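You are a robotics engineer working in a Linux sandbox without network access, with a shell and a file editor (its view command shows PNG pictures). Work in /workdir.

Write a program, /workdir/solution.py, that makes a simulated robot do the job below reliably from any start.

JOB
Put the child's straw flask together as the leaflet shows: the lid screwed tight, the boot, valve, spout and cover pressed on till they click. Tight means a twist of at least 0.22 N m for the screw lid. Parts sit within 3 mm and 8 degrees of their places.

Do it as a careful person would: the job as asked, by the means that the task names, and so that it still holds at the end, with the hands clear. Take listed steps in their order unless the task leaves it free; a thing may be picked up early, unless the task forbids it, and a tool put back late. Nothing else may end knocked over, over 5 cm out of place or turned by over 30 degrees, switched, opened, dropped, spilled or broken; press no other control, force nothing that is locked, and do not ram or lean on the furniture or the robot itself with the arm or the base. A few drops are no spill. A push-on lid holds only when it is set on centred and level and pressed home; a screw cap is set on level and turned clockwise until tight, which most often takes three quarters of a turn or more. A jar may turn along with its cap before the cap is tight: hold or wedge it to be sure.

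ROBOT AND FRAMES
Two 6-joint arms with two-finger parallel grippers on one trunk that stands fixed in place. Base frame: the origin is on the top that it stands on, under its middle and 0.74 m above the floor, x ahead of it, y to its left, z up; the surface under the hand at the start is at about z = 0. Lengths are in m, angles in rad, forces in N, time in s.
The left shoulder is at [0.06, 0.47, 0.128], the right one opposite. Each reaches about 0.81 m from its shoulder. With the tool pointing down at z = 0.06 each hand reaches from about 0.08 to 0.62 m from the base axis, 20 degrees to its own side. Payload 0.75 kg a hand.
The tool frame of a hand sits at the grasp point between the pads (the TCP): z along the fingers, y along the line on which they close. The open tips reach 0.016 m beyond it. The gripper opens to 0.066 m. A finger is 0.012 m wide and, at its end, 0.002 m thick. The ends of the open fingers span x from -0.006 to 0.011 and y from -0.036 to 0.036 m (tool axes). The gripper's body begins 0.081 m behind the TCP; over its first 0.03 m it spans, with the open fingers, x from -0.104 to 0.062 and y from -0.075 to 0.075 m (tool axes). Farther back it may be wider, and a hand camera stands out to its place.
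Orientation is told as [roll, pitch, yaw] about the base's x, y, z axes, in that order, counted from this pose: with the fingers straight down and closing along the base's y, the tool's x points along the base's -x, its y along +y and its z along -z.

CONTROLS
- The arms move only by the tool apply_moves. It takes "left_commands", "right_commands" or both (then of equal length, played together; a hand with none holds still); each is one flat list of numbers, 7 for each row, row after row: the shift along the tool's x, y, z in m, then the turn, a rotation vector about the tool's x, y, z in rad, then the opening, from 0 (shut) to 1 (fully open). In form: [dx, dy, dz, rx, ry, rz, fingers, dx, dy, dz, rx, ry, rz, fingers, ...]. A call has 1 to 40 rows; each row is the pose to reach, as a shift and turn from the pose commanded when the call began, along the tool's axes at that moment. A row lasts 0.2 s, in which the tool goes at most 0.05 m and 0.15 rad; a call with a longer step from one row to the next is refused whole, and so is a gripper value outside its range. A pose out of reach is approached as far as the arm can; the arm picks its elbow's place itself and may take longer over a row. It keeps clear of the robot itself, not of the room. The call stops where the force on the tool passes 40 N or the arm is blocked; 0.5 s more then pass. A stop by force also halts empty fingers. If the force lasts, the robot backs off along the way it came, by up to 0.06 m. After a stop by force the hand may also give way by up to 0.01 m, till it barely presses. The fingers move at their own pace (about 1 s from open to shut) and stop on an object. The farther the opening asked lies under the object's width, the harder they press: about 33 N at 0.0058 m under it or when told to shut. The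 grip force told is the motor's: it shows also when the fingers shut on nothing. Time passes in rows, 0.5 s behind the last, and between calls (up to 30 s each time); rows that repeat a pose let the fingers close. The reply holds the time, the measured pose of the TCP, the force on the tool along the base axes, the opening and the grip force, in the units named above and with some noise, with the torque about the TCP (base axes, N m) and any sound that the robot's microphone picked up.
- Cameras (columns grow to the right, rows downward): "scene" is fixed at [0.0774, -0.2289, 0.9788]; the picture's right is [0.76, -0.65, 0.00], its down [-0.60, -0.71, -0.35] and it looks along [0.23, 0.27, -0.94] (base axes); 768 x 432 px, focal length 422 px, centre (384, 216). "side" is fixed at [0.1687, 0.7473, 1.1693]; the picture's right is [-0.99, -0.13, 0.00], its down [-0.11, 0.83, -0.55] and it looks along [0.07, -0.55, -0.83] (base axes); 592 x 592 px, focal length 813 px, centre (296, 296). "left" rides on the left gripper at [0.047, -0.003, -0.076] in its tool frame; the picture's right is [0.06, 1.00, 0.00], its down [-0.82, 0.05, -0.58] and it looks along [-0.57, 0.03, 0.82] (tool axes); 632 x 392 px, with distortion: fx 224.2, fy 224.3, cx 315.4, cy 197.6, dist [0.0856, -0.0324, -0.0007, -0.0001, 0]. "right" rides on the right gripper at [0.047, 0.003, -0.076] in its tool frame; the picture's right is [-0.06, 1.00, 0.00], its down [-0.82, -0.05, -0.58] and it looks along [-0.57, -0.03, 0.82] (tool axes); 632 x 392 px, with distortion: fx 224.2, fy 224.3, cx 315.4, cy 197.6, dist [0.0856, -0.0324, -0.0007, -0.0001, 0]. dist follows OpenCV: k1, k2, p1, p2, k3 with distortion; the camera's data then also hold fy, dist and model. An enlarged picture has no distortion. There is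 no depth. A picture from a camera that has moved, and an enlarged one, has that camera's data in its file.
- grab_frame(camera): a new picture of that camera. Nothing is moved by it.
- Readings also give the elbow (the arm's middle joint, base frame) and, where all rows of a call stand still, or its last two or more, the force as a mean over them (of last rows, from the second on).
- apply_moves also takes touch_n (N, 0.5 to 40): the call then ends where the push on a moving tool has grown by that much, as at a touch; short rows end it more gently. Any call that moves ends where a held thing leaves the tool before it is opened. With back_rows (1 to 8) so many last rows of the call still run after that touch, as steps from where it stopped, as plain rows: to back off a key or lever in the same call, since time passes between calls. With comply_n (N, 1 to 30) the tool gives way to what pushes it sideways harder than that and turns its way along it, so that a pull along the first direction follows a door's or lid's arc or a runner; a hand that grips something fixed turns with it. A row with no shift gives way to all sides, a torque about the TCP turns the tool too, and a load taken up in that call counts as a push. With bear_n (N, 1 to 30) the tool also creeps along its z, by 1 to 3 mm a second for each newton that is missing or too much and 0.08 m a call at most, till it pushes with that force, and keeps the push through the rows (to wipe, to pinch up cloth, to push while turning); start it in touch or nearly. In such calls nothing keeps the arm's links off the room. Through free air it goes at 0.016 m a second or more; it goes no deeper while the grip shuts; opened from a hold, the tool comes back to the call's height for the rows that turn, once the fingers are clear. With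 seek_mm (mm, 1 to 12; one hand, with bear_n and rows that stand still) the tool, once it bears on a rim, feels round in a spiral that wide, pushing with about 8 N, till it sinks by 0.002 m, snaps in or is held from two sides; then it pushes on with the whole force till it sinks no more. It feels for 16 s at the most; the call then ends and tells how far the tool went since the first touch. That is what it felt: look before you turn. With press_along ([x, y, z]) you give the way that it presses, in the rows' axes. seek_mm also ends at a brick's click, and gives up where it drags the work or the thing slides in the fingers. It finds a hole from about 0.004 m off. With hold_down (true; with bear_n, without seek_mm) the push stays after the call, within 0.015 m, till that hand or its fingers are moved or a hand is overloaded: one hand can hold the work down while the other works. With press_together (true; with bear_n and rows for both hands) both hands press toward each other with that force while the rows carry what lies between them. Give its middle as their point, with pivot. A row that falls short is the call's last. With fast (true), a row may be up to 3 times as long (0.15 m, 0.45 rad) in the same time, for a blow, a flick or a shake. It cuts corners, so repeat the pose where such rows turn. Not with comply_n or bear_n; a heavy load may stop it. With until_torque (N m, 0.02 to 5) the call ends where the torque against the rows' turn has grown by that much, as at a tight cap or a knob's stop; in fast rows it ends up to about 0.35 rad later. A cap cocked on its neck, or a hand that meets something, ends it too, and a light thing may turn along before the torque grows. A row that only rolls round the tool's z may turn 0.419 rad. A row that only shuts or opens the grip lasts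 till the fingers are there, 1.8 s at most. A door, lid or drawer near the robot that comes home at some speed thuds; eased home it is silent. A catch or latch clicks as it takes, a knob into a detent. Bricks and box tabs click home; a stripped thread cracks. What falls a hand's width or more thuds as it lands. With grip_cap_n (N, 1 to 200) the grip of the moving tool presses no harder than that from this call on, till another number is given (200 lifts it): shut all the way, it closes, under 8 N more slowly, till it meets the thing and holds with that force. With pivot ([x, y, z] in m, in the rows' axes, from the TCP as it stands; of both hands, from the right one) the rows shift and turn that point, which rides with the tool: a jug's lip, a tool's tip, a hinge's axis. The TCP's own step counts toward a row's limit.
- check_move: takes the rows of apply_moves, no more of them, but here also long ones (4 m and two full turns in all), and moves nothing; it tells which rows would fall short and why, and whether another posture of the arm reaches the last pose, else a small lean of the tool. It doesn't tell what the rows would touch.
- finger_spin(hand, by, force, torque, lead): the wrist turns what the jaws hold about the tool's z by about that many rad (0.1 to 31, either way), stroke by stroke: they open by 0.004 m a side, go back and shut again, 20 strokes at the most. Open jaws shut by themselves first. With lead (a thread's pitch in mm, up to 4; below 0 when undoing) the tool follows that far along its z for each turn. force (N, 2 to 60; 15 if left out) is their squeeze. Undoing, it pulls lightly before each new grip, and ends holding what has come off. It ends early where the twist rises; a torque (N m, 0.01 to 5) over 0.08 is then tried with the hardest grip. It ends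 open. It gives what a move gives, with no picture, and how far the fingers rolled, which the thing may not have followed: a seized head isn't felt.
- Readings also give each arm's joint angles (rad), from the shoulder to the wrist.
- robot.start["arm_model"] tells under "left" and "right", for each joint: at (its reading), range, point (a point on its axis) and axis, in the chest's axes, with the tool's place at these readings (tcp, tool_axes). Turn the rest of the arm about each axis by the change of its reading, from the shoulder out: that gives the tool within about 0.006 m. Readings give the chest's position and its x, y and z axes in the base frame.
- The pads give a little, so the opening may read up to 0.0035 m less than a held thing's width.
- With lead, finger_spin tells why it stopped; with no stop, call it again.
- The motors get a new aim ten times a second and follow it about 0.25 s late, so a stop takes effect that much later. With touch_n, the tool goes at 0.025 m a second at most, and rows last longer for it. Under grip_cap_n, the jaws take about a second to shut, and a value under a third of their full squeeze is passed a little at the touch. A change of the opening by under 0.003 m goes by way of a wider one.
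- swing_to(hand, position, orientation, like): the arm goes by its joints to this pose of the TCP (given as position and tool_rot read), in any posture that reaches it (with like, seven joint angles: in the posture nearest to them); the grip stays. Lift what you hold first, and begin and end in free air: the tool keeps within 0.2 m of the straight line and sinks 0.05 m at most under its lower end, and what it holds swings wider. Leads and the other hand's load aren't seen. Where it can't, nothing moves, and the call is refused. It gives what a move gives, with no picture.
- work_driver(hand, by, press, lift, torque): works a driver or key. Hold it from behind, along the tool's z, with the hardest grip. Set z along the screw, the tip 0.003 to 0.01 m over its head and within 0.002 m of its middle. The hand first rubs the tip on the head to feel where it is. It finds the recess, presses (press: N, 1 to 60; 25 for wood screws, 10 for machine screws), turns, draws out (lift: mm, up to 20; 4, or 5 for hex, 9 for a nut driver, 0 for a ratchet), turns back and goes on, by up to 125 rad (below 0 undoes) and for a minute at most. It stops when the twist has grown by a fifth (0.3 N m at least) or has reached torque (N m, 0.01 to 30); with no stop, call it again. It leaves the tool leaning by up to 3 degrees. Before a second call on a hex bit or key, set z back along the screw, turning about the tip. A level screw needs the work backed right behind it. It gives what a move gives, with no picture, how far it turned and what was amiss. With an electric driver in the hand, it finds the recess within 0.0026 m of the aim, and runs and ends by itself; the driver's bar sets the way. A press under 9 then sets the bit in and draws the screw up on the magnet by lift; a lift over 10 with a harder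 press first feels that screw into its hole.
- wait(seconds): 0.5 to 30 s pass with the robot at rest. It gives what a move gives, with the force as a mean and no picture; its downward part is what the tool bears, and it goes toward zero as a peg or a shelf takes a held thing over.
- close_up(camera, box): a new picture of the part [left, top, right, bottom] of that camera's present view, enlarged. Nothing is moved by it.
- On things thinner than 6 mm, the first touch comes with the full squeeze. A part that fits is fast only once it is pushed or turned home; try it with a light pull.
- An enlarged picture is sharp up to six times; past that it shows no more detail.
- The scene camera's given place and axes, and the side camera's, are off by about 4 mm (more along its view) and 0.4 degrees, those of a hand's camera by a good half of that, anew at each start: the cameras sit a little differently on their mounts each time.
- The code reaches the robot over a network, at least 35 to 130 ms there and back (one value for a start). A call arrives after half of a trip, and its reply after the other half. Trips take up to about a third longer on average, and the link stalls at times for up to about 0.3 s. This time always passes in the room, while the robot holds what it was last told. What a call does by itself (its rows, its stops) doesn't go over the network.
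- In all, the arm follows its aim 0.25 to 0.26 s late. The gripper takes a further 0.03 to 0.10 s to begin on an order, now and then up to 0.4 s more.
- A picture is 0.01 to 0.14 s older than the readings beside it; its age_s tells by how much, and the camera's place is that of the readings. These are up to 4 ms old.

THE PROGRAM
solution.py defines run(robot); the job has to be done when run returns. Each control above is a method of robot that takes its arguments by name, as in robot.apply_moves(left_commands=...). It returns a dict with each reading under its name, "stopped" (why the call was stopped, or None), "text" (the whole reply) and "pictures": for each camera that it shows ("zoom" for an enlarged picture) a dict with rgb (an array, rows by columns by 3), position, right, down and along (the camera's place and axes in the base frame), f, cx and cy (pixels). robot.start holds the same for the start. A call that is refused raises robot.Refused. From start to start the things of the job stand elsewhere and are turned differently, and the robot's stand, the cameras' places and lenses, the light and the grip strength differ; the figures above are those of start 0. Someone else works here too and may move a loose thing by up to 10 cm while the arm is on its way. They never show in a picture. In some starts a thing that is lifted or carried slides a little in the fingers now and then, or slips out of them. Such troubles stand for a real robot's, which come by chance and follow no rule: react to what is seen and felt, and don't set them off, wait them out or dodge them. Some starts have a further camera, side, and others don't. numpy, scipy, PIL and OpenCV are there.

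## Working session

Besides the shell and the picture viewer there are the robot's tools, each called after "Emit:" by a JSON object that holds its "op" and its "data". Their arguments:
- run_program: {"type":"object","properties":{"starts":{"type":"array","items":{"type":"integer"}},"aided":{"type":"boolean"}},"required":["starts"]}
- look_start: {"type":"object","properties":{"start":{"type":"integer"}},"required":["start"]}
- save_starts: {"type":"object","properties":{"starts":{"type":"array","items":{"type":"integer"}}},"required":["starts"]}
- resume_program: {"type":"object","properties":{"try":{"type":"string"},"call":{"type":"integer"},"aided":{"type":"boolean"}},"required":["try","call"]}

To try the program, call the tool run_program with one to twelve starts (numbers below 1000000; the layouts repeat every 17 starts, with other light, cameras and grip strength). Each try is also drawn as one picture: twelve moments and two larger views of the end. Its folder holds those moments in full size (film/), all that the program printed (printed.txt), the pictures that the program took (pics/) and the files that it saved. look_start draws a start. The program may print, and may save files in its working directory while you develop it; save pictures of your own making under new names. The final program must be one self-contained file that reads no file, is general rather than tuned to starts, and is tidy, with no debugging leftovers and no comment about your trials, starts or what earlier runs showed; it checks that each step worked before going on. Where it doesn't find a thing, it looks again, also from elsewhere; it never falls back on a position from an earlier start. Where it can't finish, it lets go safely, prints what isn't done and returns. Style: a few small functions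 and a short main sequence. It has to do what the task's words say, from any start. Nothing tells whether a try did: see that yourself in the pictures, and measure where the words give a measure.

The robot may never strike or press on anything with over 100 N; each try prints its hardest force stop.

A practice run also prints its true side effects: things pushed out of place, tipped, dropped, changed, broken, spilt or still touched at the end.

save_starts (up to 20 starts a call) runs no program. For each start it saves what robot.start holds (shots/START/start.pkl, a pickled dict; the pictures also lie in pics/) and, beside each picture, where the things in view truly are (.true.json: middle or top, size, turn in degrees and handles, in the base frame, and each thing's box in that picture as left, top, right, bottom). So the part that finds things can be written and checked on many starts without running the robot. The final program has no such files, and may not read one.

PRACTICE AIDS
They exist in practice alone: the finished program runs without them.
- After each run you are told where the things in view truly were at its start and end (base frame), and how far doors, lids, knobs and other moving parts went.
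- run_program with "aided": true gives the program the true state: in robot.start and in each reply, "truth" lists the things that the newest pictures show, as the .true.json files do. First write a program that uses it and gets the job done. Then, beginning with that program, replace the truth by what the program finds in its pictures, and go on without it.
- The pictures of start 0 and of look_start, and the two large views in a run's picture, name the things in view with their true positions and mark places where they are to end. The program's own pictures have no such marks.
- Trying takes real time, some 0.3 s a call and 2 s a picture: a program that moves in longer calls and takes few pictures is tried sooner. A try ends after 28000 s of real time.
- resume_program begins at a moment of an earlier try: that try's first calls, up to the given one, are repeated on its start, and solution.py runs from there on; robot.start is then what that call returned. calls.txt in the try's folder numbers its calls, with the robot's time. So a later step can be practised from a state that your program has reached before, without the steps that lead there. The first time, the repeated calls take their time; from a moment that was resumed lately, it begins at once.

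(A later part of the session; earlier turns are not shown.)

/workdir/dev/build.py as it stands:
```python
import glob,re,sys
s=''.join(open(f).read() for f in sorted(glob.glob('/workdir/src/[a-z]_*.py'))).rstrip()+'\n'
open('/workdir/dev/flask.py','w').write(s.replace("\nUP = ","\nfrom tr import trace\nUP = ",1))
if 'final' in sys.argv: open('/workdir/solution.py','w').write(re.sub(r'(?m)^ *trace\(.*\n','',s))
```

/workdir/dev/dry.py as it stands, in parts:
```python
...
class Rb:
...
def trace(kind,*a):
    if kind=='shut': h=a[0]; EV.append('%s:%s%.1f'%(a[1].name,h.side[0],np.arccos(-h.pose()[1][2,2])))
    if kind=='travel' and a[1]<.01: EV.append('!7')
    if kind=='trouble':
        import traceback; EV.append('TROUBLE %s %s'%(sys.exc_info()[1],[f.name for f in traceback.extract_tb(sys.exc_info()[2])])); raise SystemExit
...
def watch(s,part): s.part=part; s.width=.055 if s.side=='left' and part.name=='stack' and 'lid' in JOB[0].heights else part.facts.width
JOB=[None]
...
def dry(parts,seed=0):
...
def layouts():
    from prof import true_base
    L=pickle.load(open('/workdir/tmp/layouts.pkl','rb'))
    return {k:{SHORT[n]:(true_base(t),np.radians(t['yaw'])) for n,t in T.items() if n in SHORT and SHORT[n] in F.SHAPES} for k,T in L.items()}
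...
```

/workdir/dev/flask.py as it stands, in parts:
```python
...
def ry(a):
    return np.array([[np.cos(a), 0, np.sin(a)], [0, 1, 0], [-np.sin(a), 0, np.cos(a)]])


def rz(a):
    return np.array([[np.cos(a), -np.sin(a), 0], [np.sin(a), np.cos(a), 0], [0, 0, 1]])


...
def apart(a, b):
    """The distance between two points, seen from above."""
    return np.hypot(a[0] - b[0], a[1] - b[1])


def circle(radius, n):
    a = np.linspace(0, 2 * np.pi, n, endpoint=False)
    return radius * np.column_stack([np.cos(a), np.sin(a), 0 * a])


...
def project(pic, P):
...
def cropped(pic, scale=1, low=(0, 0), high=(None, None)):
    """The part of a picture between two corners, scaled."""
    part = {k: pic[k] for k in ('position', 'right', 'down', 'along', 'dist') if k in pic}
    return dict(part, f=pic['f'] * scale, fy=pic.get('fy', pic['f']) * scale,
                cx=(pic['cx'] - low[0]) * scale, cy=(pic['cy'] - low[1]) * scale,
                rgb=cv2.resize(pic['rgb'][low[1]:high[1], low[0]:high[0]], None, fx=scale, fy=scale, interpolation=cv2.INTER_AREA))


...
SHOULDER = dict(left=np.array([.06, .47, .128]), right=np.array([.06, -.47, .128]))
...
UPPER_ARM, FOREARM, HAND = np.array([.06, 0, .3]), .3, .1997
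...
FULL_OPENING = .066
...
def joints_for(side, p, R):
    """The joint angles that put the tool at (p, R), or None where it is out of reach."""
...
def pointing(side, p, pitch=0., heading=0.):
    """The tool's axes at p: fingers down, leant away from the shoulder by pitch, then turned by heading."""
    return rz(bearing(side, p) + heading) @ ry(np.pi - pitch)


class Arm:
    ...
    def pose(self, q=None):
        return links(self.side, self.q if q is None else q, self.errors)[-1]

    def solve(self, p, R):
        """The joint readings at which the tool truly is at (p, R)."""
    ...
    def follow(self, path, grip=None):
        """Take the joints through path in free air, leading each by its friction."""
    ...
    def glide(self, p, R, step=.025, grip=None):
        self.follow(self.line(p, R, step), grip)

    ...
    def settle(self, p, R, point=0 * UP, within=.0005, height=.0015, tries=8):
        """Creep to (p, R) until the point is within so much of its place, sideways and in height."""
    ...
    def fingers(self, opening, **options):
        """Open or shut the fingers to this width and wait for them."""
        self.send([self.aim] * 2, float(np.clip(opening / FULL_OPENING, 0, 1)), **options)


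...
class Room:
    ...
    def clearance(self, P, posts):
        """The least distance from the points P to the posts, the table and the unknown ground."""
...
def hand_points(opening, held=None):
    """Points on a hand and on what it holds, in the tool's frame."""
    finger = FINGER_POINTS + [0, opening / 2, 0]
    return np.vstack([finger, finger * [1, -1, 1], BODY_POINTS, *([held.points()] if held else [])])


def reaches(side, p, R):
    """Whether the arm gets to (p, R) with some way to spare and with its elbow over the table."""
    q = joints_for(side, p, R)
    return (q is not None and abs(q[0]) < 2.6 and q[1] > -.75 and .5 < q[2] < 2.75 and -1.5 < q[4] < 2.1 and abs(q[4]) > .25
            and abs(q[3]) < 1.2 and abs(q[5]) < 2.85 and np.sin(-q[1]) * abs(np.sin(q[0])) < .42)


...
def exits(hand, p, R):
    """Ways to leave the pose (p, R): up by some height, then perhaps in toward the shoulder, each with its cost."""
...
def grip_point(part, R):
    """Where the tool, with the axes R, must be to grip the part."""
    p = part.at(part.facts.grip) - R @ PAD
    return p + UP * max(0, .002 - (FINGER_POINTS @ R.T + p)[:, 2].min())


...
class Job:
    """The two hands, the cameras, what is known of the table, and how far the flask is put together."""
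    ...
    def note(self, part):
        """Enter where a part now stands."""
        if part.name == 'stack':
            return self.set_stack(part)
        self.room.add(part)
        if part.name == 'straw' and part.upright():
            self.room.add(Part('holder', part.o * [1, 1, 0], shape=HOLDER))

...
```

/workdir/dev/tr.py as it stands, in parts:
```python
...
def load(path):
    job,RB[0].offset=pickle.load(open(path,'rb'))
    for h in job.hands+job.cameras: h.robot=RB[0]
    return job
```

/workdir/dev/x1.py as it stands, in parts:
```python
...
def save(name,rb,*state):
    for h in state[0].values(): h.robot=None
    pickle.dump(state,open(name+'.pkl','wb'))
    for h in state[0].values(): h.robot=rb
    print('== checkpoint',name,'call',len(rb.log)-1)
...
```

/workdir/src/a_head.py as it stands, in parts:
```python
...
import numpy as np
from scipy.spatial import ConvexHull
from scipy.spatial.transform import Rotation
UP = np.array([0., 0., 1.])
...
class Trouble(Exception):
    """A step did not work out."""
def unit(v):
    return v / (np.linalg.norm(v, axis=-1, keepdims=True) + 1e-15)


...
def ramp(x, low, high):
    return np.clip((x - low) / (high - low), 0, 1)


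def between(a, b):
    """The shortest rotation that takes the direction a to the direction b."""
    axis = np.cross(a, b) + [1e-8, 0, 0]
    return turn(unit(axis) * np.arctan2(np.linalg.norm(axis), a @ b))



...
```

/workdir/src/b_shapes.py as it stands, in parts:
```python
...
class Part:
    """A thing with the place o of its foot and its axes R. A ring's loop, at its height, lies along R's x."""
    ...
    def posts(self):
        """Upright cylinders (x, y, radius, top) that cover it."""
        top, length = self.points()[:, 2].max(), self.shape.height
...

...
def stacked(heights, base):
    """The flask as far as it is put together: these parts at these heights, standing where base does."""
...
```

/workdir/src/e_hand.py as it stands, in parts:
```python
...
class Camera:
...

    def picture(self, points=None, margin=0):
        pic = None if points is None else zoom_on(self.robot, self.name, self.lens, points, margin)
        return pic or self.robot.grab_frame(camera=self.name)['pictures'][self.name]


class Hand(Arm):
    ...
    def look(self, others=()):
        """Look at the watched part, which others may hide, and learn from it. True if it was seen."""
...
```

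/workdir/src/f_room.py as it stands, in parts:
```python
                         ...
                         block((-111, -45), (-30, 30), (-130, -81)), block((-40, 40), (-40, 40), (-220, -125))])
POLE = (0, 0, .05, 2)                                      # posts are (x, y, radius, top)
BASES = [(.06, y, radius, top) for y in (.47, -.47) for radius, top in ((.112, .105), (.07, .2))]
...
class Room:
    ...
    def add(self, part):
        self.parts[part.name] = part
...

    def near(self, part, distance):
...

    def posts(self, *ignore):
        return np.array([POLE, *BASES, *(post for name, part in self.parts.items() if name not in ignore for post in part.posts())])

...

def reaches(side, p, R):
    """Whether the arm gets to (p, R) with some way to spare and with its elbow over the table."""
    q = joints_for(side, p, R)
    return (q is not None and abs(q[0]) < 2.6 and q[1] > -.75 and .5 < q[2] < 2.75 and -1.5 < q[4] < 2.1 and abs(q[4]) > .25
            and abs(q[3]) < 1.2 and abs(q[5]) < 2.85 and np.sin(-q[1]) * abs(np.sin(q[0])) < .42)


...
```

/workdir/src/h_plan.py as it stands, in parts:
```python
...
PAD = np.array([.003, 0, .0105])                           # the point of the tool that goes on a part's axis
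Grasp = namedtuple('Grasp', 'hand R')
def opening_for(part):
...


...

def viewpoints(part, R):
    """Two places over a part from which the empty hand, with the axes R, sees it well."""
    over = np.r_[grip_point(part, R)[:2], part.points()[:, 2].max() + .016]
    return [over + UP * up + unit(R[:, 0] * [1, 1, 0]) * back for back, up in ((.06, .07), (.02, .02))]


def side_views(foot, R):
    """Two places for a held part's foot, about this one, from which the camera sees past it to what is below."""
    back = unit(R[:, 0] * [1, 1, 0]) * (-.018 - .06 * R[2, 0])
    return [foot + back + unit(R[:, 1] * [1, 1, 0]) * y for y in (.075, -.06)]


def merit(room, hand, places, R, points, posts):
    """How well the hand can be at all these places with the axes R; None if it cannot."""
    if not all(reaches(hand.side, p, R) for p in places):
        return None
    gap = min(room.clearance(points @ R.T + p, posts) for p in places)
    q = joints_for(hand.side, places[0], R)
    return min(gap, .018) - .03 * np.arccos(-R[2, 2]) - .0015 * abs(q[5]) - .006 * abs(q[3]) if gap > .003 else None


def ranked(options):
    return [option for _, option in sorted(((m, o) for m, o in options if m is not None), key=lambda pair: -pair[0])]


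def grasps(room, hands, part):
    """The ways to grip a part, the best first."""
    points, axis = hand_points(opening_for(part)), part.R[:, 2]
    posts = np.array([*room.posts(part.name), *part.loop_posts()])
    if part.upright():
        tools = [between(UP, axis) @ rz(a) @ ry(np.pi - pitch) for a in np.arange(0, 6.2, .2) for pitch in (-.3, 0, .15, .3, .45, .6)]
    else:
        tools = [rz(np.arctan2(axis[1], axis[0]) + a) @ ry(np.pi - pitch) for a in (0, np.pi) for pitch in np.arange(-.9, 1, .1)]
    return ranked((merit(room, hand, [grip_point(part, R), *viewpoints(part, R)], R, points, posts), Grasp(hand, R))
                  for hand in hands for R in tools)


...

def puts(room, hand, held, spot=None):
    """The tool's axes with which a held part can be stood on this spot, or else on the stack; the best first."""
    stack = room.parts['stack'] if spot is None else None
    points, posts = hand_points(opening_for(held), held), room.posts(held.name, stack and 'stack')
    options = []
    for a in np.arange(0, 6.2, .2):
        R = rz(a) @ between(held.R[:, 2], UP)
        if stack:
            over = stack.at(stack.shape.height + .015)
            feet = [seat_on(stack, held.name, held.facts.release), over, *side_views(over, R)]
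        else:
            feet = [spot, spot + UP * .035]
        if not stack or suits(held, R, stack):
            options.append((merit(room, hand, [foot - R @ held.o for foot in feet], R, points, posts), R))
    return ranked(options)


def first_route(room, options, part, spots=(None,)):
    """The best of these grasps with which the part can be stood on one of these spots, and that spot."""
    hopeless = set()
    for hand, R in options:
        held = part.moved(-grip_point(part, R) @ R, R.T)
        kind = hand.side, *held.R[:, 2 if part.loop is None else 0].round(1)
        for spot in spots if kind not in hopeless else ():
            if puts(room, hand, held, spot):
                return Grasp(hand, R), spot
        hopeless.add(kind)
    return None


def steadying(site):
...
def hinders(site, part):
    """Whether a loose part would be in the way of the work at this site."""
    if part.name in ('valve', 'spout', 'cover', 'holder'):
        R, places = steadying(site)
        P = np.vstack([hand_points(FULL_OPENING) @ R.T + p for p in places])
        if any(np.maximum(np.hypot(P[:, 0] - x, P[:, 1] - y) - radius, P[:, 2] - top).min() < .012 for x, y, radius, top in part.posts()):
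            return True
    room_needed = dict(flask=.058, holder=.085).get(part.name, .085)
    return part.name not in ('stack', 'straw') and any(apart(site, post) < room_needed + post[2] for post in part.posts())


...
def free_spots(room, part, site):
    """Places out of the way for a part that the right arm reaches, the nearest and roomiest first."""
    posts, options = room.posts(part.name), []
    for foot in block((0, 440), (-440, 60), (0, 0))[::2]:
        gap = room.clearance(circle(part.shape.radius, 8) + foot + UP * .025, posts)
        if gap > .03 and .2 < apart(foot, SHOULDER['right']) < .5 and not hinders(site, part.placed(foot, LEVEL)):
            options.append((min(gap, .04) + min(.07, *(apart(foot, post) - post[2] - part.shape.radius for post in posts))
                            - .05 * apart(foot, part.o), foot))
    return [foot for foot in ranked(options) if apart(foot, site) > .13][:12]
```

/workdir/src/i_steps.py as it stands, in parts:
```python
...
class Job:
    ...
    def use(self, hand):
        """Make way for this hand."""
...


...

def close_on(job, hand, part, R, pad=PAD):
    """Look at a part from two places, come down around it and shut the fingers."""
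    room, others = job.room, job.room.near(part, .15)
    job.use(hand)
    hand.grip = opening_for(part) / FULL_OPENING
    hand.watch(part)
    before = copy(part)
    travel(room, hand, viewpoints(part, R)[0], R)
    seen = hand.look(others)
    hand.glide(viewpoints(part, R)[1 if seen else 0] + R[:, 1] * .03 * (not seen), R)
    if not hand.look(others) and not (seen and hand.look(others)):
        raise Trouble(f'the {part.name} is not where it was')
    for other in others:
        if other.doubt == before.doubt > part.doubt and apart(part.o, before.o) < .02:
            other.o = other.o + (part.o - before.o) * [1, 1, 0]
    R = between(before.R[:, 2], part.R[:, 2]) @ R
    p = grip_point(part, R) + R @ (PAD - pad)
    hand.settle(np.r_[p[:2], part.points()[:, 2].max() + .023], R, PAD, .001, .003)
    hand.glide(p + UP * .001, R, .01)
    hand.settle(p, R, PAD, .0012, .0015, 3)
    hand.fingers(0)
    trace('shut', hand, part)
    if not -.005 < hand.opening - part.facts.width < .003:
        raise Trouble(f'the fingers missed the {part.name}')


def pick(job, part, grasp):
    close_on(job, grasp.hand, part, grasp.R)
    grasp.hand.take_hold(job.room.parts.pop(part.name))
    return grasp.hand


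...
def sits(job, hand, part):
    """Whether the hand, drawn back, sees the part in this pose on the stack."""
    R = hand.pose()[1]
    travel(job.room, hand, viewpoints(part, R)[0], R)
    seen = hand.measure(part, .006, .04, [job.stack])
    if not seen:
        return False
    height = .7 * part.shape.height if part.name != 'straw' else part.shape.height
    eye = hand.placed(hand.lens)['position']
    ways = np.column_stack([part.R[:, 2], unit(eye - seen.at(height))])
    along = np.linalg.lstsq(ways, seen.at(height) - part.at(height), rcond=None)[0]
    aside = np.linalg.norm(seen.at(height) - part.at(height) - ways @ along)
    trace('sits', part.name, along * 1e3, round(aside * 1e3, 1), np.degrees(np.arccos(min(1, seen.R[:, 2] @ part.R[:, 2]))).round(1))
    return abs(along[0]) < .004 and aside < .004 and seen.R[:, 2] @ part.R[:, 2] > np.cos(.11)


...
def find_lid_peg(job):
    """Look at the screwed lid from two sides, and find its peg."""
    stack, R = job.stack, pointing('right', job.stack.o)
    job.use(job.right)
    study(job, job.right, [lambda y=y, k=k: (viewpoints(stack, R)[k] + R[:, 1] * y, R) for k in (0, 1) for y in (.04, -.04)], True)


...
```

```bash
cd /workdir && cat > tmp/d1.py <<'E'
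import sys; sys.path.insert(0,'dev')
from dry import *
np.set_printoptions(precision=3,suppress=True,linewidth=200)
T=F.travel
def travel(room,hand,p,R):
    try: T(room,hand,p,R)
    except F.Trouble:
        pts=F.hand_points(hand.opening,hand.held); posts=room.posts()
        for nm,(a,b) in (('from',hand.pose()),('to',(p,R))):
            ex=F.exits(hand,a,b); print(nm,a,'q',hand.solve(a,b),len(ex))
            print('   ',[(round(c,2),round(min(room.clearance(pts@hand.pose(w[-1])[1].T+hand.pose(w[-1])[0],posts),1)*1e3)) for c,w in ex][:24])
        print({n:q.o[:2] for n,q in room.parts.items()})
        raise
F.travel=travel
L=layouts()
for k in map(int,sys.argv[1:]): print('##',k); print(dry(L[k],k)[0][:150])
E
python3 tmp/d1.py 2 6 7 10 16 | sed 's/np.float64//g; s/array//g'
```

```text
## 2
from [ 0.131 -0.168  0.19 ] q [ 1.341 -0.155  1.873 -0.     1.424  0.822] 20
    [((0.0), 54), ((0.01), 58), ((0.02), 74), ((0.03), 74), ((0.04), 86), ((0.05), 94), ((0.06), 86), ((0.07), 114), ((0.08), 86), ((0.09), 122), ((0.1), 86), ((0.11), 122), ((0.12), 86), ((0.13), 122), ((0.14), 86), ((0.15), 122), ((0.16), 86), ((0.17), 122), ((0.18), 86), ((0.19), 122)]
to [0.128 0.104 0.098] q [ 1.437  0.621  1.111  0.054  1.114 -0.18 ] 22
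    [((0.0), 18), ((0.02), 8), ((0.04), 0), ((0.05), 35), ((0.02), 18), ((0.04), 8), ((0.06), 8), ((0.04), 18), ((0.06), 8), ((0.08), 14), ((0.06), 18), ((0.08), 8), ((0.1), 20), ((0.08), 18), ((0.1), 8), ((0.12), 35), ((0.1), 18), ((0.12), 8), ((0.14), 35), ((0.12), 18), ((0.14), 8), ((0.16), 35)]
{'seal': ([0.126, 0.164]), 'straw': ([ 0.249, -0.361]), 'holder': ([ 0.249, -0.361]), 'lid': ([ 0.239, -0.256]), 'valve': ([ 0.194, -0.034]), 'cover': ([ 0.081, -0.275]), 'spout': ([ 0.04, -0.16]), 'stack': ([ 0.18, -0.14])}
the right hand has no clear way
spout:r0.0 stack:r0.0 flask:l0.3 ring:l0.3 ring:r0.0 TROUBLE the right hand has no clear way ['attempt', 'mount', 'fetch', 'pick', 'close_on', 'travel
## 6
from [0.137 0.025 0.02 ] q [ 1.416  0.626  1.344  0.     1.171 -1.184] 48
    [((0.0), 12), ((0.01), -25), ((0.02), -10), ((0.04), 15), ((0.02), 12), ((0.03), -25), ((0.04), -8), ((0.06), 15), ((0.04), 12), ((0.05), -25), ((0.06), -2), ((0.08), 21), ((0.06), 12), ((0.07), -25), ((0.08), 0), ((0.1), 21), ((0.08), 12), ((0.09), -25), ((0.1), 4), ((0.12), 27), ((0.1), 12), ((0.11), -25), ((0.12), 9), ((0.14), 40)]
to [ 0.124 -0.174  0.155] q [ 1.358 -0.153  1.992  0.     1.303 -1.253] 24
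    [((0.0), 19), ((0.01), 49), ((0.02), 35), ((0.03), 55), ((0.04), 52), ((0.05), 58), ((0.06), 52), ((0.07), 75), ((0.08), 52), ((0.09), 88), ((0.1), 52), ((0.11), 88), ((0.12), 52), ((0.13), 88), ((0.14), 52), ((0.15), 88), ((0.16), 52), ((0.17), 88), ((0.18), 52), ((0.19), 88), ((0.2), 52), ((0.21), 88), ((0.22), 52), ((0.23), 88)]
{'seal': ([0.137, 0.133]), 'straw': ([ 0.209, -0.406]), 'holder': ([ 0.209, -0.406]), 'lid': ([ 0.26 , -0.307]), 'valve': ([ 0.307, -0.392]), 'spout': ([ 0.291, -0.119]), 'cover': ([ 0.257, -0.215]), 'stack': ([ 0.18, -0.12])}
the right hand has no clear way
stack:r0.0 flask:l0.3 !7 ring:r0.0 TROUBLE the right hand has no clear way ['attempt', 'mount', 'line_up', 'study', 'travel', 'travel']
## 7
from [ 0.18  -0.08   0.139] q [-1.409  0.566  1.069  0.157  1.249 -0.556] 18
    [((0.0), 1), ((0.02), 28), ((0.03), 66), ((0.02), 18), ((0.04), 28), ((0.05), 66), ((0.04), 37), ((0.06), 28), ((0.07), 66), ((0.06), 37), ((0.08), 28), ((0.09), 66), ((0.08), 37), ((0.1), 28), ((0.11), 66), ((0.1), 37), ((0.12), 28), ((0.13), 66)]
to [ 0.142 -0.033  0.21 ] q [-1.474  0.354  1.178  0.169  1.361 -0.606] 18
    [((0.0), 0), ((0.01), 9), ((0.03), 52), ((0.02), 0), ((0.03), 9), ((0.05), 52), ((0.04), 0), ((0.05), 9), ((0.07), 52), ((0.06), 0), ((0.07), 9), ((0.09), 52), ((0.08), 0), ((0.09), 9), ((0.11), 52), ((0.1), 0), ((0.11), 9), ((0.13), 52)]
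{'straw': ([ 0.37 , -0.302]), 'holder': ([ 0.37 , -0.302]), 'lid': ([ 0.271, -0.166]), 'valve': ([ 0.346, -0.075]), 'spout': ([0.317, 0.007]), 'cover': ([ 0.175, -0.226]), 'stack': ([ 0.18, -0.08]), 'seal': ([ 0.18, -0.08])}
the left hand has no clear way
stack:r0.0 flask:r0.2 ring:l0.1 seal:l0.3 TROUBLE the left hand has no clear way ['attempt', 'mount', 'sits', 'travel', 'travel']
## 10
from [0.195 0.221 0.021] q [ 1.335  1.108  0.539  0.187  0.919 -0.334] 1
    [((0.0), 11)]
to [ 0.242 -0.109  0.156] q [ 1.281 -0.093  2.046 -0.533  0.775  0.988] 30
    [((0.0), 18), ((0.01), 20), ((0.02), 35), ((0.03), 35), ((0.04), 55), ((0.05), 55), ((0.06), 75), ((0.07), 75), ((0.08), 95), ((0.09), 95), ((0.1), 110), ((0.11), 115), ((0.12), 110), ((0.13), 132), ((0.14), 110), ((0.15), 132), ((0.16), 110), ((0.17), 132), ((0.18), 110), ((0.19), 132), ((0.2), 110), ((0.21), 132), ((0.22), 110), ((0.23), 132)]
{'seal': ([0.417, 0.24 ]), 'straw': ([ 0.284, -0.339]), 'holder': ([ 0.284, -0.339]), 'lid': ([0.273, 0.141]), 'valve': ([ 0.356, -0.018]), 'spout': ([0.204, 0.109]), 'cover': ([ 0.144, -0.085]), 'stack': ([ 0.3 , -0.16])}
the right hand has no clear way
stack:r0.0 flask:r0.5 ring:r0.6 TROUBLE the right hand has no clear way ['attempt', 'mount', 'line_up', 'study', 'travel', 'travel']
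## 16
from [0.138 0.173 0.021] q [ 1.436  1.044  0.579  0.051  1.223 -0.174] 8
    [((0.0), 20), ((0.03), 10), ((0.05), -26), ((0.06), -4), ((0.02), 42), ((0.05), 10), ((0.07), -21), ((0.08), -2)]
to [ 0.11  -0.153  0.156] q [ 1.462 -0.274  2.138 -0.092  0.989  0.301] 20
    [((0.0), 17), ((0.02), 35), ((0.04), 55), ((0.06), 75), ((0.08), 77), ((0.1), 77), ((0.12), 77), ((0.14), 77), ((0.16), 77), ((0.18), 77), ((0.2), 77), ((0.21), 112), ((0.22), 77), ((0.23), 112), ((0.24), 77), ((0.25), 112), ((0.26), 77), ((0.27), 112), ((0.28), 77), ((0.29), 112)]
{'seal': ([0.243, 0.374]), 'straw': ([ 0.11 , -0.323]), 'holder': ([ 0.11 , -0.323]), 'lid': ([0.171, 0.264]), 'valve': ([0.254, 0.047]), 'spout': ([-0.074, -0.1  ]), 'cover': ([ 0.02, -0.18]), 'stack': ([ 0.18, -0.18])}
the right hand has no clear way
cover:r0.0 stack:r0.0 flask:r0.0 ring:r0.3 TROUBLE the right hand has no clear way ['attempt', 'mount', 'line_up', 'study', 'travel', 'travel']
```

```bash
cd /workdir && cat > tmp/d2.py <<'E'
import sys; sys.path.insert(0,'dev')
from dry import *
np.set_printoptions(precision=3,suppress=True,linewidth=200)
L=layouts()
rows=[]
for k in L:
    for n,(o,y) in L[k].items():
        d=[F.apart(o,F.SHOULDER[s]) for s in('left','right')]
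        rows.append((min(d),k,n,o[:2]))
rows.sort(key=lambda r:r[0]); print([(round(d,3),k,n) for d,k,n,o in rows[:14]]); print([(round(d,3),k,n) for d,k,n,o in rows[-14:]])
rows.sort(key=lambda r:np.hypot(*r[3])); print([(round(np.hypot(*o),3),k,n) for d,k,n,o in rows[:10]])
job=F.Job(Rb())
for n,(o,yaw) in L[5].items():
    p=F.Part(n,o,F.rz(yaw)); job.note(F.stacked({},p) if n=='boot' else p)
print({n:q.o[:2] for n,q in job.room.parts.items()})
part=job.stack; pts=F.hand_points(.066); posts=job.room.posts('stack')
for pitch in (-.45,-.3,-.15,0,.15):
    print(pitch,[ (round(job.room.clearance(pts@R.T+F.grip_point(part,R),posts)*1e3) if F.reaches('right',F.grip_point(part,R),R) else 'x') for a in np.arange(-2.8,2.9,.4) for R in [F.pointing('right',part.o,0,a)@F.ry(-pitch)]])
E
python3 tmp/d2.py | sed 's/np.float64//g; s/array//g'
```

```text
[((0.148), 5, 'boot'), ((0.151), 12, 'lid'), ((0.155), 16, 'straw'), ((0.162), 6, 'straw'), ((0.164), 0, 'ring'), ((0.179), 4, 'straw'), ((0.188), 2, 'flask'), ((0.195), 1, 'flask'), ((0.196), 2, 'cover'), ((0.2), 8, 'straw'), ((0.201), 11, 'seal'), ((0.207), 16, 'seal'), ((0.207), 13, 'straw'), ((0.211), 9, 'lid')]
[((0.501), 12, 'flask'), ((0.507), 13, 'seal'), ((0.517), 0, 'cover'), ((0.521), 3, 'flask'), ((0.524), 1, 'spout'), ((0.53), 7, 'spout'), ((0.536), 11, 'cover'), ((0.54), 10, 'valve'), ((0.541), 0, 'valve'), ((0.548), 15, 'cover'), ((0.55), 9, 'valve'), ((0.557), 15, 'spout'), ((0.574), 14, 'seal'), ((0.592), 14, 'ring')]
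[((0.112), 12, 'spout'), ((0.124), 16, 'spout'), ((0.125), 13, 'flask'), ((0.13), 11, 'flask'), ((0.139), 13, 'valve'), ((0.142), 6, 'ring'), ((0.148), 3, 'lid'), ((0.167), 10, 'cover'), ((0.17), 15, 'seal'), ((0.174), 16, 'flask')]
{'stack': ([ 0.074, -0.323]), 'ring': ([0.088, 0.198]), 'seal': ([0.224, 0.136]), 'straw': ([ 0.284, -0.371]), 'holder': ([ 0.284, -0.371]), 'flask': ([ 0.176, -0.219]), 'lid': ([ 0.207, -0.088]), 'valve': ([ 0.312, -0.064]), 'spout': ([ 0.235, -0.284]), 'cover': ([0.183, 0.009])}
-0.45 ['x', 'x', 'x', -32, -21, -20, -17, 8, 10, 2, -21, -32, 'x', 'x', 'x']
-0.3 ['x', 'x', 'x', -32, -26, -20, -17, -1, -3, -7, -26, -32, 'x', 'x', 'x']
-0.15 ['x', 'x', 'x', 'x', -31, -18, -12, -9, -9, -18, -31, 'x', 'x', 'x', 'x']
0 ['x', 'x', 'x', 'x', 'x', -24, -18, -18, -18, -24, 'x', 'x', 'x', 'x', 'x']
0.15 ['x', -19, -31, -32, 'x', 'x', 'x', 'x', 'x', 'x', 'x', -32, -31, -19, 'x']
```

```bash
cd /workdir && cat > tmp/ed.py <<'E'
def sub(f,a,b,n=1):
    f='/workdir/src/'+f if not f.startswith('/') else f
    s=open(f).read(); assert s.count(a)>=1,(f,a[:60]); open(f,'w').write(s.replace(a,b) if n==0 else s.replace(a,b,n))
def cut(f,start,end,new):
    """replace from start up to (not including) end"""
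    f='/workdir/src/'+f; s=open(f).read(); i=s.index(start); j=s.index(end,i+1) if end else len(s); open(f,'w').write(s[:i]+new+s[j:])
E
python3 - <<'E'
import sys; sys.path.insert(0,'tmp')
from ed import *
sub('a_head.py',"from scipy.spatial import ConvexHull","from scipy.sparse.csgraph import dijkstra\nfrom scipy.spatial import ConvexHull")
cut('f_room.py','def reaches(',None,'''def forearm_points(side, q):
    """Points along the underside and the flanks of the forearm."""
    waist = rz(q[0])
    elbow, along = SHOULDER[side] + waist @ ry(q[1]) @ UPPER_ARM, waist @ ry(q[1] + q[2])[:, 2]
    return (elbow + along * np.arange(.1, .31, .04)[:, None, None] + FOREARM_SKIN @ waist.T).reshape(-1, 3)


def allowed(q, least_bend=.5):
    """Whether a posture has some way to spare in every joint, and the elbow over the table."""
    return (q is not None and abs(q[0]) < 2.6 and q[1] > -.75 and least_bend < q[2] < 2.75 and -1.5 < q[4] < 2.1
            and abs(q[4]) > .25 and abs(q[3]) < 1.2 and abs(q[5]) < 2.85 and np.sin(-q[1]) * abs(np.sin(q[0])) < .42)


def reaches(side, p, R):
    return allowed(joints_for(side, p, R), .75)


def sweep(corners):
    """Joint waypoints through these postures."""
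    path = []
    for a, b in zip(corners, corners[1:]):
        n = int(max(abs(b - a)[:3].sum() / .07, abs(b - a).sum() / .12)) + 1
        path += [a + (b - a) * t for t in np.arange(1, n + 1) / n]
    return path


def lifts(hand, p, R, gap):
    """Postures from the pose (p, R) straight up, as far as the arm gets without coming closer to anything."""
    chain = [hand.solve(p, R)]
    for rise in np.arange(.02, .3, .02):
        if not allowed(joints_for(hand.side, p + UP * rise, R), .6):
            break
        q = hand.solve(p + UP * rise, R)
        if gap(q) < min(.01, gap(chain[0]) - .003):
            break
        chain.append(q)
    return chain


def detours(a, b):
    """Postures round about the straight way between two postures, with the tool leaning as it does there."""
    swerves = [(waist, lift, bend, 0, -lift - bend, 0) for waist in (-.25, 0, .25)
               for lift, bend in ((-.25, .3), (-.3, .1), (-.6, .6), (-.6, .3), (-.9, .7), (.2, -.4), (0, -.4))]
    return [q for t in (0, .5, 1) for q in a + (b - a) * t + swerves if allowed(q)]


def cheapest(nodes, costs, goal, gap):
    """The cheapest way from the first node to the goal; links not in costs cost more the closer they pass things."""
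    lengths = np.linalg.norm((nodes[:, None] - nodes) * [.4, .4, .3, .08, .08, .05], axis=2) + .02
    free = np.array([gap(q) > .006 for q in nodes])
    graph = np.where(free[:, None] & free, lengths, np.inf)
    graph[tuple(np.array(list(costs)).T)] = list(costs.values())
    while True:
        before, way = dijkstra(graph, indices=0, return_predecessors=True)[1], [goal]
        while way[0] > 0:
            way.insert(0, before[way[0]])
        fresh = [link for link in zip(way, way[1:]) if link not in costs]
        if way[0] < 0 or not fresh:
            return list(nodes[way]) if way[0] == 0 else None
        for a, b in fresh:
            gaps = np.array([gap(q) for q in sweep([nodes[a], nodes[b]])] + [gap(nodes[a])])
            crowding = 10 * np.mean(ramp(gaps, .03, .005) ** 2) * lengths[a, b] + .3 * ramp(gaps.min(), .025, .005)
            graph[a, b] = costs[a, b] = lengths[a, b] + crowding if gaps.min() > .006 else np.inf


def travel(room, hand, p, R):
    """Go up, across and down to (p, R), on a short way that keeps well clear of everything."""
    opening = hand.opening if hand.held else max(hand.opening, hand.grip * FULL_OPENING)
    points, posts, gaps = hand_points(opening, hand.held), room.posts(), {}

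    def gap(q):
        if q.tobytes() not in gaps:
            at, axes = hand.pose(q)
            P = np.vstack([points @ axes.T + at, forearm_points(hand.side, q)])
            gaps[q.tobytes()] = min(room.clearance(P, posts), P[:, 2].min() + .005)
        return gaps[q.tobytes()]

    up, down = lifts(hand, *hand.pose(), gap), lifts(hand, p, R, gap)[::-1]
    goal = len(up + down) - 1
    costs = {(0, 0): np.inf, **{(i, i + 1): .03 for i in range(goal) if i != len(up) - 1}}
    way = cheapest(np.array(up + down + detours(up[0], down[-1])), costs, goal, gap)
    if not way:
        raise Trouble(f'the {hand.side} hand has no clear way')
    trace('travel', hand, min(gap(q) for q in sweep(way)[3:-3] or way), len(way))
    hand.follow(sweep(way))
''')
sub('f_room.py',"POLE = (","FOREARM_SKIN = np.array([(0, y, z) for y, z in ((0, -.04), (.035, -.02), (-.035, -.02))])\nPOLE = (")
cut('h_plan.py','def viewpoints(','def side_views(','''def hovering(part, R):
    """Where the tool is straight over its grip on the part, with the fingertips clear of its top."""
    return np.r_[grip_point(part, R)[:2], part.points()[:, 2].max() + .023]


def viewpoints(room, hand, part, R, up=.063):
    """Clear places this high over a part from which the empty hand, with the axes R, sees it; the best first."""
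    back, side = unit(R[:, :2].T * [1, 1, 0]) * (.3 + up / .09)
    places = [hovering(part, R) + UP * up + back * b + side * s for b, s in VIEW_OFFSETS]
    points, posts = hand_points(FULL_OPENING), room.posts()
    return [p for p in places if hand.faces(part.at(part.shape.height / 2), p, R) and merit(room, hand, [p], R, points, posts)]


''')
sub('h_plan.py',"Grasp = ","VIEW_OFFSETS = ((.06, 0), (.03, .06), (.03, -.06), (0, .07), (0, -.07), (-.03, .05), (-.03, -.05), (0, 0))\nGrasp = ")
cut('h_plan.py','def merit(','def ranked(','''def merit(room, hand, places, R, points, posts):
    """How well the hand can be at all these places with the axes R; None if it cannot."""
    postures = [joints_for(hand.side, p, R) for p in places]
    if not all(allowed(q, .75) for q in postures):
        return None
    gap = min(room.clearance(np.vstack([points @ R.T + p, forearm_points(hand.side, q)]), posts) for p, q in zip(places, postures))
    q = postures[0]
    return 1 + min(gap, .018) - .03 * np.arccos(-R[2, 2]) - .0015 * abs(q[5]) - .006 * abs(q[3]) if gap > .004 else None


''')
sub('h_plan.py',"for pitch in (-.3, 0, .15, .3, .45, .6)]","for pitch in (-.6, -.45, -.3, 0, .15, .3, .45, .6)]")
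sub('h_plan.py',"[grip_point(part, R), *viewpoints(part, R)], R","[grip_point(part, R), hovering(part, R), hovering(part, R) + UP * .04], R")
sub('h_plan.py',"""            if puts(room, hand, held, spot):
                return Grasp(hand, R), spot
        hopeless.add(kind)""","""            if puts(room, hand, held, spot):
                if viewpoints(room, hand, part, R):
                    return Grasp(hand, R), spot
                break
        else:
            hopeless.add(kind)""")
sub('e_hand.py',"    def picture(self, points=None, margin=0):\n        \"\"\"A new picture, enlarged on the points if","""    def faces(self, point, p, R):
        \"\"\"Whether the camera has this point well in view, and not behind a finger, with the tool at (p, R).\"\"\"
        x, y, z = (point - p) @ R - self.eye
        return .02 < -x / z < .5 or .02 < -x / z < 1.1 and abs(y) < .02

    def picture(self, points=None, margin=0):\n        \"\"\"A new picture, enlarged on the points if""")
cut('i_steps.py','def close_on(','def pick(','''def approach(job, hand, part, R):
    """Look at a part from well over it, then from near by."""
    room, seen = job.room, 0
    hand.watch(part)
    for up, tries in (.063, 3), (.013, 2):
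        for p in viewpoints(room, hand, part, R, up)[:tries]:
            travel(room, hand, p, R)
            if hand.look(room.near(part, .15)):
                seen += 1
                break
        if not seen:
            raise Trouble(f'the {part.name} is not where it was')


def close_on(job, hand, part, R, pad=PAD):
    """Look at a part, come down around it and shut the fingers."""
    job.use(hand)
    hand.grip, before = opening_for(part) / FULL_OPENING, copy(part)
    approach(job, hand, part, R)
    for other in job.room.near(part, .15):
        if other.doubt == before.doubt > part.doubt and apart(part.o, before.o) < .02:
            other.o = other.o + (part.o - before.o) * [1, 1, 0]
    R = between(before.R[:, 2], part.R[:, 2]) @ R
    p = grip_point(part, R) + R @ (PAD - pad)
    hand.settle(np.r_[p[:2], hovering(part, R)[2]], R, PAD, .001, .003)
    hand.glide(p + UP * .001, R, .01)
    hand.settle(p, R, PAD, .0012, .0015, 3)
    hand.fingers(0)
    trace('shut', hand, part)
    if not -.005 < hand.opening - part.facts.width < .003:
        raise Trouble(f'the fingers missed the {part.name}')


''')
sub('i_steps.py',"    travel(job.room, hand, viewpoints(part, R)[0], R)\n    seen = hand.measure","    travel(job.room, hand, viewpoints(job.room, hand, part, R)[0], R)\n    seen = hand.measure")
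sub('i_steps.py',"[lambda y=y, k=k: (viewpoints(stack, R)[k] + R[:, 1] * y, R) for k in (0, 1) for y in (.04, -.04)]","[lambda p=p: (p, R) for p in viewpoints(job.room, job.right, stack, R, .04)[1:]]")
sub('h_plan.py',"    if part.name in ('valve', 'spout', 'cover', 'holder'):","    if part.name in ('valve', 'spout', 'cover', 'holder'):")
E
python3 dev/build.py; timeout 570 python3 dev/dry.py 2>&1 | cut -c1-330
```

```text
0 [ 195. -146.] 10s 1817 rows flask:r0.0 !7 ring:l0.3 ring:r0.0 seal:l0.4 lid:l0.6 !7 stack:r0.0 straw:r0.0 !7 valve:l0.3 valve:r0.0 spout:r0.3 cover:r0.0
1 [ 178. -160.] 13s 1690 rows stack:r0.2 flask:l0.5 !7 ring:l0.6 seal:l0.6 lid:r0.0 stack:r0.0 straw:r0.0 !7 valve:r0.3 spout:r0.0 cover:r0.0
2 [ 178. -140.] 23s 1838 rows spout:r0.0 stack:r0.2 flask:l0.5 !7 ring:l0.0 ring:r0.0 seal:r0.5 lid:r0.0 stack:r0.0 straw:r0.0 !7 !7 valve:r0.0 spout:r0.0 cover:r0.1
3 [ 265. -178.] 9s 1620 rows flask:r0.0 !7 ring:l0.0 ring:r0.0 seal:l0.0 seal:r0.0 lid:r0.0 stack:r0.0 straw:r0.0 !7 valve:r0.0 spout:r0.0 cover:r0.0
4 [ 178. -160.] 10s 1573 rows stack:r0.0 !7 flask:r0.3 !7 ring:l0.6 seal:r0.0 lid:r0.0 stack:r0.0 straw:r0.0 !7 valve:r0.0 spout:r0.3 cover:r0.0
5 [ 238. -160.] 17s 1679 rows lid:r0.0 cover:r0.0 stack:r0.4 !7 flask:r0.0 !7 ring:r0.6 seal:r0.3 lid:r0.0 stack:r0.0 straw:r0.0 !7 valve:r0.0 spout:r0.0 cover:r0.0
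6 [ 178. -120.] 14s 1653 rows stack:r0.2 flask:l0.3 !7 ring:r0.0 seal:r0.3 lid:r0.0 stack:r0.0 straw:r0.0 !7 valve:r0.3 spout:r0.0 cover:r0.0
7 [178. -80.] 12s 1595 rows stack:r0.0 flask:l0.1 !7 ring:l0.3 seal:l0.3 lid:r0.0 stack:r0.0 straw:r0.0 !7 valve:r0.2 spout:r0.2 cover:r0.0
8 [198. -80.] 10s 1711 rows stack:l0.0 flask:r0.0 !7 ring:l0.3 seal:r0.0 !7 lid:r0.0 stack:r0.0 straw:r0.0 !7 valve:r0.0 spout:r0.0 cover:r0.0
9 [ 218. -160.] 8s 1621 rows cover:r0.0 stack:r0.0 flask:r0.3 !7 ring:l0.6 seal:r0.5 lid:r0.0 stack:r0.0 straw:r0.0 !7 valve:r0.5 spout:r0.3 cover:r0.0
10 [ 298. -160.] 8s 1695 rows stack:r0.0 !7 flask:l0.6 !7 ring:l0.0 ring:r0.0 seal:l0.0 seal:r0.0 lid:r0.5 !7 stack:r0.0 straw:r0.0 !7 valve:r0.0 spout:r0.3 cover:r0.0
11 [ 178. -260.] 11s 1609 rows stack:r0.3 flask:r0.0 !7 ring:r0.0 seal:l0.0 seal:r0.0 lid:r0.0 stack:r0.0 straw:r0.0 !7 valve:r0.3 spout:r0.0 cover:r0.0
the right hand has no clear way
12 [ 275. -233.] 6s 1144 rows cover:r0.0 flask:r0.0 !7 ring:r0.2 seal:r0.3 lid:r0.4 !7 stack:r0.0 straw:r0.0 !7 valve:r0.0 TROUBLE the right hand has no clear way ['attempt', 'mount', 'fetch', 'pick', 'close_on', 'approach', 'travel']
the left hand has no clear way
13 [ 240. -120.] 1s 190 rows stack:r0.0 !7 flask:l0.3 TROUBLE the left hand has no clear way ['attempt', 'mount', 'line_up', 'study', 'travel']
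14 [ 198. -120.] 7s 1518 rows stack:r0.0 flask:l0.3 !7 ring:l0.4 seal:l0.4 lid:r0.0 stack:r0.0 straw:r0.0 !7 valve:r0.3 spout:r0.0 cover:r0.0
15 [ 198. -140.] 8s 1575 rows stack:r0.0 flask:l0.4 !7 ring:l0.5 seal:r0.0 lid:r0.0 stack:r0.0 straw:r0.0 !7 valve:r0.5 spout:r0.0 cover:r0.2
the lid cannot be put on as it is held
16 [ 180. -180.] 9s 685 rows cover:r0.0 stack:r0.0 flask:r0.0 !7 ring:r0.5 seal:l0.6 lid:l0.6 TROUBLE the lid cannot be put on as it is held ['attempt', 'mount', 'line_up']
```

```bash
cd /workdir && rm -f tmp/a.png && python3 - <<'E'
import sys,pickle; sys.path.insert(0,'dev')
import flask as F, numpy as np, cv2
from PIL import Image
out=[]
for st,cam in ((0,'side'),(0,'scene'),(13,'scene')):
    pic=pickle.load(open(f'shots/{st}/start.pkl','rb'))['pictures'][cam]
    c=F.project(pic,np.array([0,0,.06])).astype(int); lo=np.clip(c-70,0,np.array(pic['rgb'].shape[1::-1])-140)
    z=F.cropped(pic,3,lo,lo+140); im=cv2.resize(pic['rgb'][lo[1]:lo[1]+140,lo[0]:lo[0]+140],None,fx=3,fy=3,interpolation=cv2.INTER_CUBIC)
    for r,h,col in ((.05,0,(255,0,0)),(.025,.1,(0,255,0)),(.025,.3,(0,255,0))):
        for u,v in F.project(z,F.circle(r,40)+F.UP*h): cv2.circle(im,(int(u),int(v)),1,col,-1)
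    out.append(im)
Image.fromarray(np.hstack(out)).save('tmp/a.png')
E
python3 tmp/d1.py 12 13 2>&1 | tail -3 | cut -c1-200
```

```text
    ex=F.exits(hand,a,b); print(nm,a,'q',hand.solve(a,b),len(ex))
       ^^^^^^^
AttributeError: module 'flask' has no attribute 'exits'. Did you mean: 'sits'?
```

View /workdir/tmp/a.png

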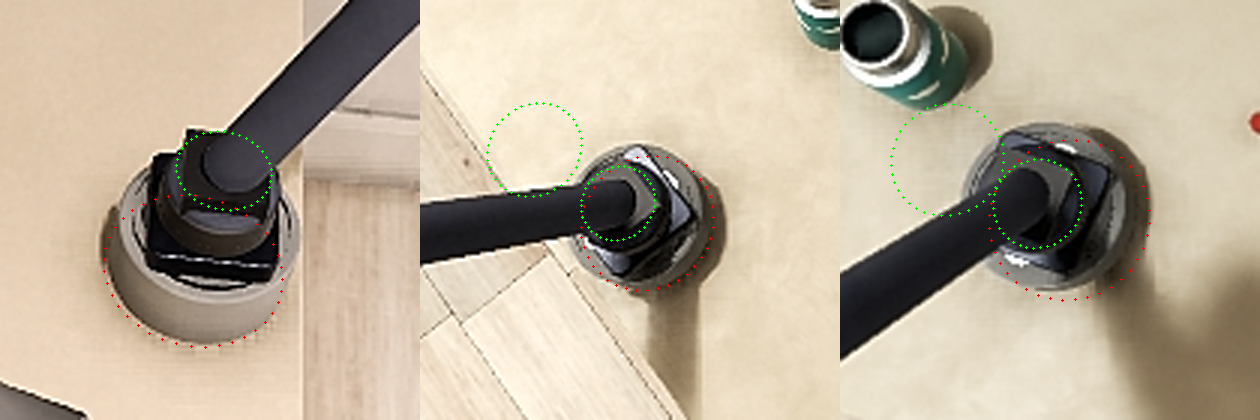

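```bash
cd /workdir && python3 - <<'E'
import sys; sys.path.insert(0,'tmp')
from ed import *
sub('f_room.py',"POLE = (0, 0, .05, 2)                                      # posts are (x, y, radius, top)","POLE = [(0, 0, .052, .08), (0, 0, .04, .14), (-.015, 0, .04, 2), (-.07, 0, .05, 2)]       # posts are (x, y, radius, top)")
sub('f_room.py',"np.array([POLE, *BASES","np.array([*POLE, *BASES")
cut('h_plan.py','def merit(','def grasps(','''def merit(room, hand, places, R, points, posts):
    """How well the hand can be at all these places with the axes R: 0 if it cannot, over 1 if it can with some to spare."""
    postures = [joints_for(hand.side, p, R) for p in places]
    if not all(allowed(q) for q in postures):
        return 0
    gap = min(room.clearance(np.vstack([points @ R.T + p, forearm_points(hand.side, q)]), posts) for p, q in zip(places, postures))
    roomy = gap > .007 and all(allowed(q, 1) for q in postures)
    comfort = min(gap, .018) - .03 * np.arccos(-R[2, 2]) - .0015 * abs(postures[0][5]) - .006 * abs(postures[0][3])
    return (gap > .001) * (.5 + roomy + comfort)


def ranked(options, least=1):
    return [option for merit, option in sorted(options, key=lambda pair: -pair[0]) if merit > least]


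''')
cut('f_room.py','def allowed(','def sweep(','''def allowed(q, spare=0):
    """Whether a posture is within the joints' ranges, with the elbow over the table; spare, up to 1, narrows them."""
    if q is None:
        return False
    low, high = np.array([[-2.7, -.85, .5, -1.3, -1.55, -2.88], [2.7, 1.6, 2.8, 1.3, 2.15, 2.88]])
    margin = spare * np.array([.1, .08, .27, .15, .08, .12])
    return ((low + margin < q).all() and (q < high - np.minimum(margin, .1)).all() and abs(q[4]) > .2 + .1 * spare
            and np.sin(-q[1]) * abs(np.sin(q[0])) < .45 - .04 * spare)


def reaches(side, p, R):
    return allowed(joints_for(side, p, R), 1)


''')
sub('f_room.py',"p + UP * rise, R), .6):","p + UP * rise, R), .3):")
sub('h_plan.py',"and merit(room, hand, [p], R, points, posts)]","and merit(room, hand, [p], R, points, posts) > 1]")
sub('h_plan.py',"def puts(room, hand, held, spot=None):","def puts(room, hand, held, spot=None, least=0):")
sub('h_plan.py',"R, points, posts), R))\n    return ranked(options)","R, points, posts), R))\n    return ranked(options, least)")
sub('h_plan.py',"if puts(room, hand, held, spot):","if puts(room, hand, held, spot, 1):")
sub('h_plan.py',"for foot in ranked(options) if","for foot in ranked(options, -1) if")
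E
cat > tmp/d1.py <<'E'
import sys; sys.path.insert(0,'dev')
from dry import *
np.set_printoptions(precision=3,suppress=True,linewidth=200)
C=F.cheapest
def cheapest(nodes,costs,goal,gap):
    w=C(nodes,costs,goal,gap)
    if not w:
        print(goal,nodes[0],nodes[goal],[round(gap(q)*1e3) for q in nodes]); print({n:q.o[:2] for n,q in JOB[0].room.parts.items()})
    return w
F.cheapest=cheapest
L=layouts()
for k in map(int,sys.argv[1:]): print('##',k); print(dry(L[k],k)[0][:250])
E
sed -i 's/if kind==.travel. and a\[1\]<.01: EV.append(.!7.)/if kind=="travel" and a[1]<.002: EV.append("!%.0f"%(a[1]*1e3))/' dev/dry.py
python3 dev/build.py; (python3 dev/dry.py 0 1 2 3 4 5 6 7 8 > tmp/o1 2>&1 & python3 dev/dry.py 9 10 11 12 13 14 15 16 > tmp/o2 2>&1; wait); cat tmp/o1 tmp/o2 | cut -c1-330
```

```text
0 [ 195. -146.] 10s 1847 rows flask:r0.0 ring:l0.3 ring:r0.0 seal:l0.6 lid:l0.6 stack:r0.0 straw:r0.0 valve:l0.3 valve:r0.0 spout:r0.3 cover:r0.0
1 [ 178. -160.] 10s 1698 rows stack:r0.2 flask:l0.6 ring:l0.6 seal:l0.6 lid:r0.0 stack:r0.0 straw:r0.0 valve:r0.3 spout:r0.0 cover:r0.0
2 [ 178. -140.] 12s 1862 rows spout:r0.0 stack:r0.2 flask:l0.5 !2 ring:l0.0 ring:r0.0 seal:l0.5 lid:r0.0 stack:r0.0 straw:r0.0 valve:r0.0 spout:r0.0 cover:r0.1
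3 [ 265. -178.] 9s 1617 rows flask:r0.0 ring:l0.0 ring:r0.0 seal:l0.0 seal:r0.0 lid:r0.0 stack:r0.0 straw:r0.0 valve:r0.0 spout:r0.0 cover:r0.0
4 [ 178. -160.] 9s 1549 rows stack:r0.0 flask:r0.3 ring:l0.6 seal:r0.0 lid:r0.0 stack:r0.0 straw:r0.0 valve:r0.3 spout:r0.3 cover:r0.0
5 [ 238. -160.] 12s 1592 rows lid:r0.0 cover:r0.0 stack:r0.4 flask:r0.0 ring:r0.6 seal:r0.5 lid:r0.0 stack:r0.0 straw:r0.0 valve:r0.3 spout:r0.0 cover:r0.0
6 [ 178. -120.] 11s 1639 rows stack:r0.2 flask:l0.5 ring:r0.0 seal:r0.3 lid:r0.0 stack:r0.0 straw:r0.0 valve:r0.3 spout:r0.0 cover:r0.0
7 [178. -80.] 10s 1518 rows stack:r0.0 flask:l0.1 ring:l0.3 seal:l0.3 lid:r0.0 stack:r0.0 straw:r0.0 valve:r0.0 spout:r0.0 cover:r0.0
8 [198. -80.] 10s 1674 rows stack:l0.0 flask:r0.0 ring:l0.3 seal:r0.0 lid:r0.0 stack:r0.0 straw:r0.0 valve:r0.0 spout:r0.0 cover:r0.0
9 [ 218. -160.] 8s 1612 rows cover:r0.0 stack:r0.0 flask:r0.3 ring:l0.6 seal:r0.5 lid:r0.0 stack:r0.0 straw:r0.0 valve:r0.5 spout:r0.3 cover:r0.0
10 [ 298. -160.] 9s 1693 rows stack:r0.0 flask:l0.6 ring:l0.0 ring:r0.0 seal:l0.0 seal:r0.0 lid:r0.5 stack:r0.0 straw:r0.0 valve:r0.0 spout:r0.3 cover:r0.0
11 [ 158. -200.] 11s 1610 rows stack:r0.3 flask:r0.0 ring:r0.0 seal:l0.0 seal:r0.0 lid:r0.0 stack:r0.0 straw:r0.0 valve:r0.3 spout:r0.0 cover:r0.0
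12 [ 275. -233.] 7s 1321 rows cover:r0.0 flask:r0.0 ring:r0.2 seal:r0.3 lid:r0.4 stack:r0.0 straw:r0.0 valve:r0.0 spout:r0.3 cover:r0.0
13 [ 238. -120.] 9s 1554 rows stack:r0.0 flask:l0.4 ring:l0.4 seal:r0.3 lid:r0.0 stack:r0.0 straw:r0.0 valve:r0.0 spout:r0.0 cover:r0.0
14 [ 198. -120.] 6s 1521 rows stack:r0.0 flask:l0.3 ring:l0.4 seal:l0.4 lid:r0.0 stack:r0.0 straw:r0.0 valve:r0.3 spout:r0.0 cover:r0.0
15 [ 198. -140.] 7s 1548 rows stack:r0.0 flask:l0.4 ring:l0.5 seal:r0.0 lid:r0.0 stack:r0.0 straw:r0.0 valve:r0.6 spout:r0.0 cover:r0.2
16 [ 178. -180.] 19s 1753 rows cover:r0.0 stack:r0.0 flask:r0.0 ring:r0.5 seal:l0.6 lid:l0.6 stack:r0.0 straw:r0.3 valve:r0.3 spout:r0.3 cover:r0.0
```

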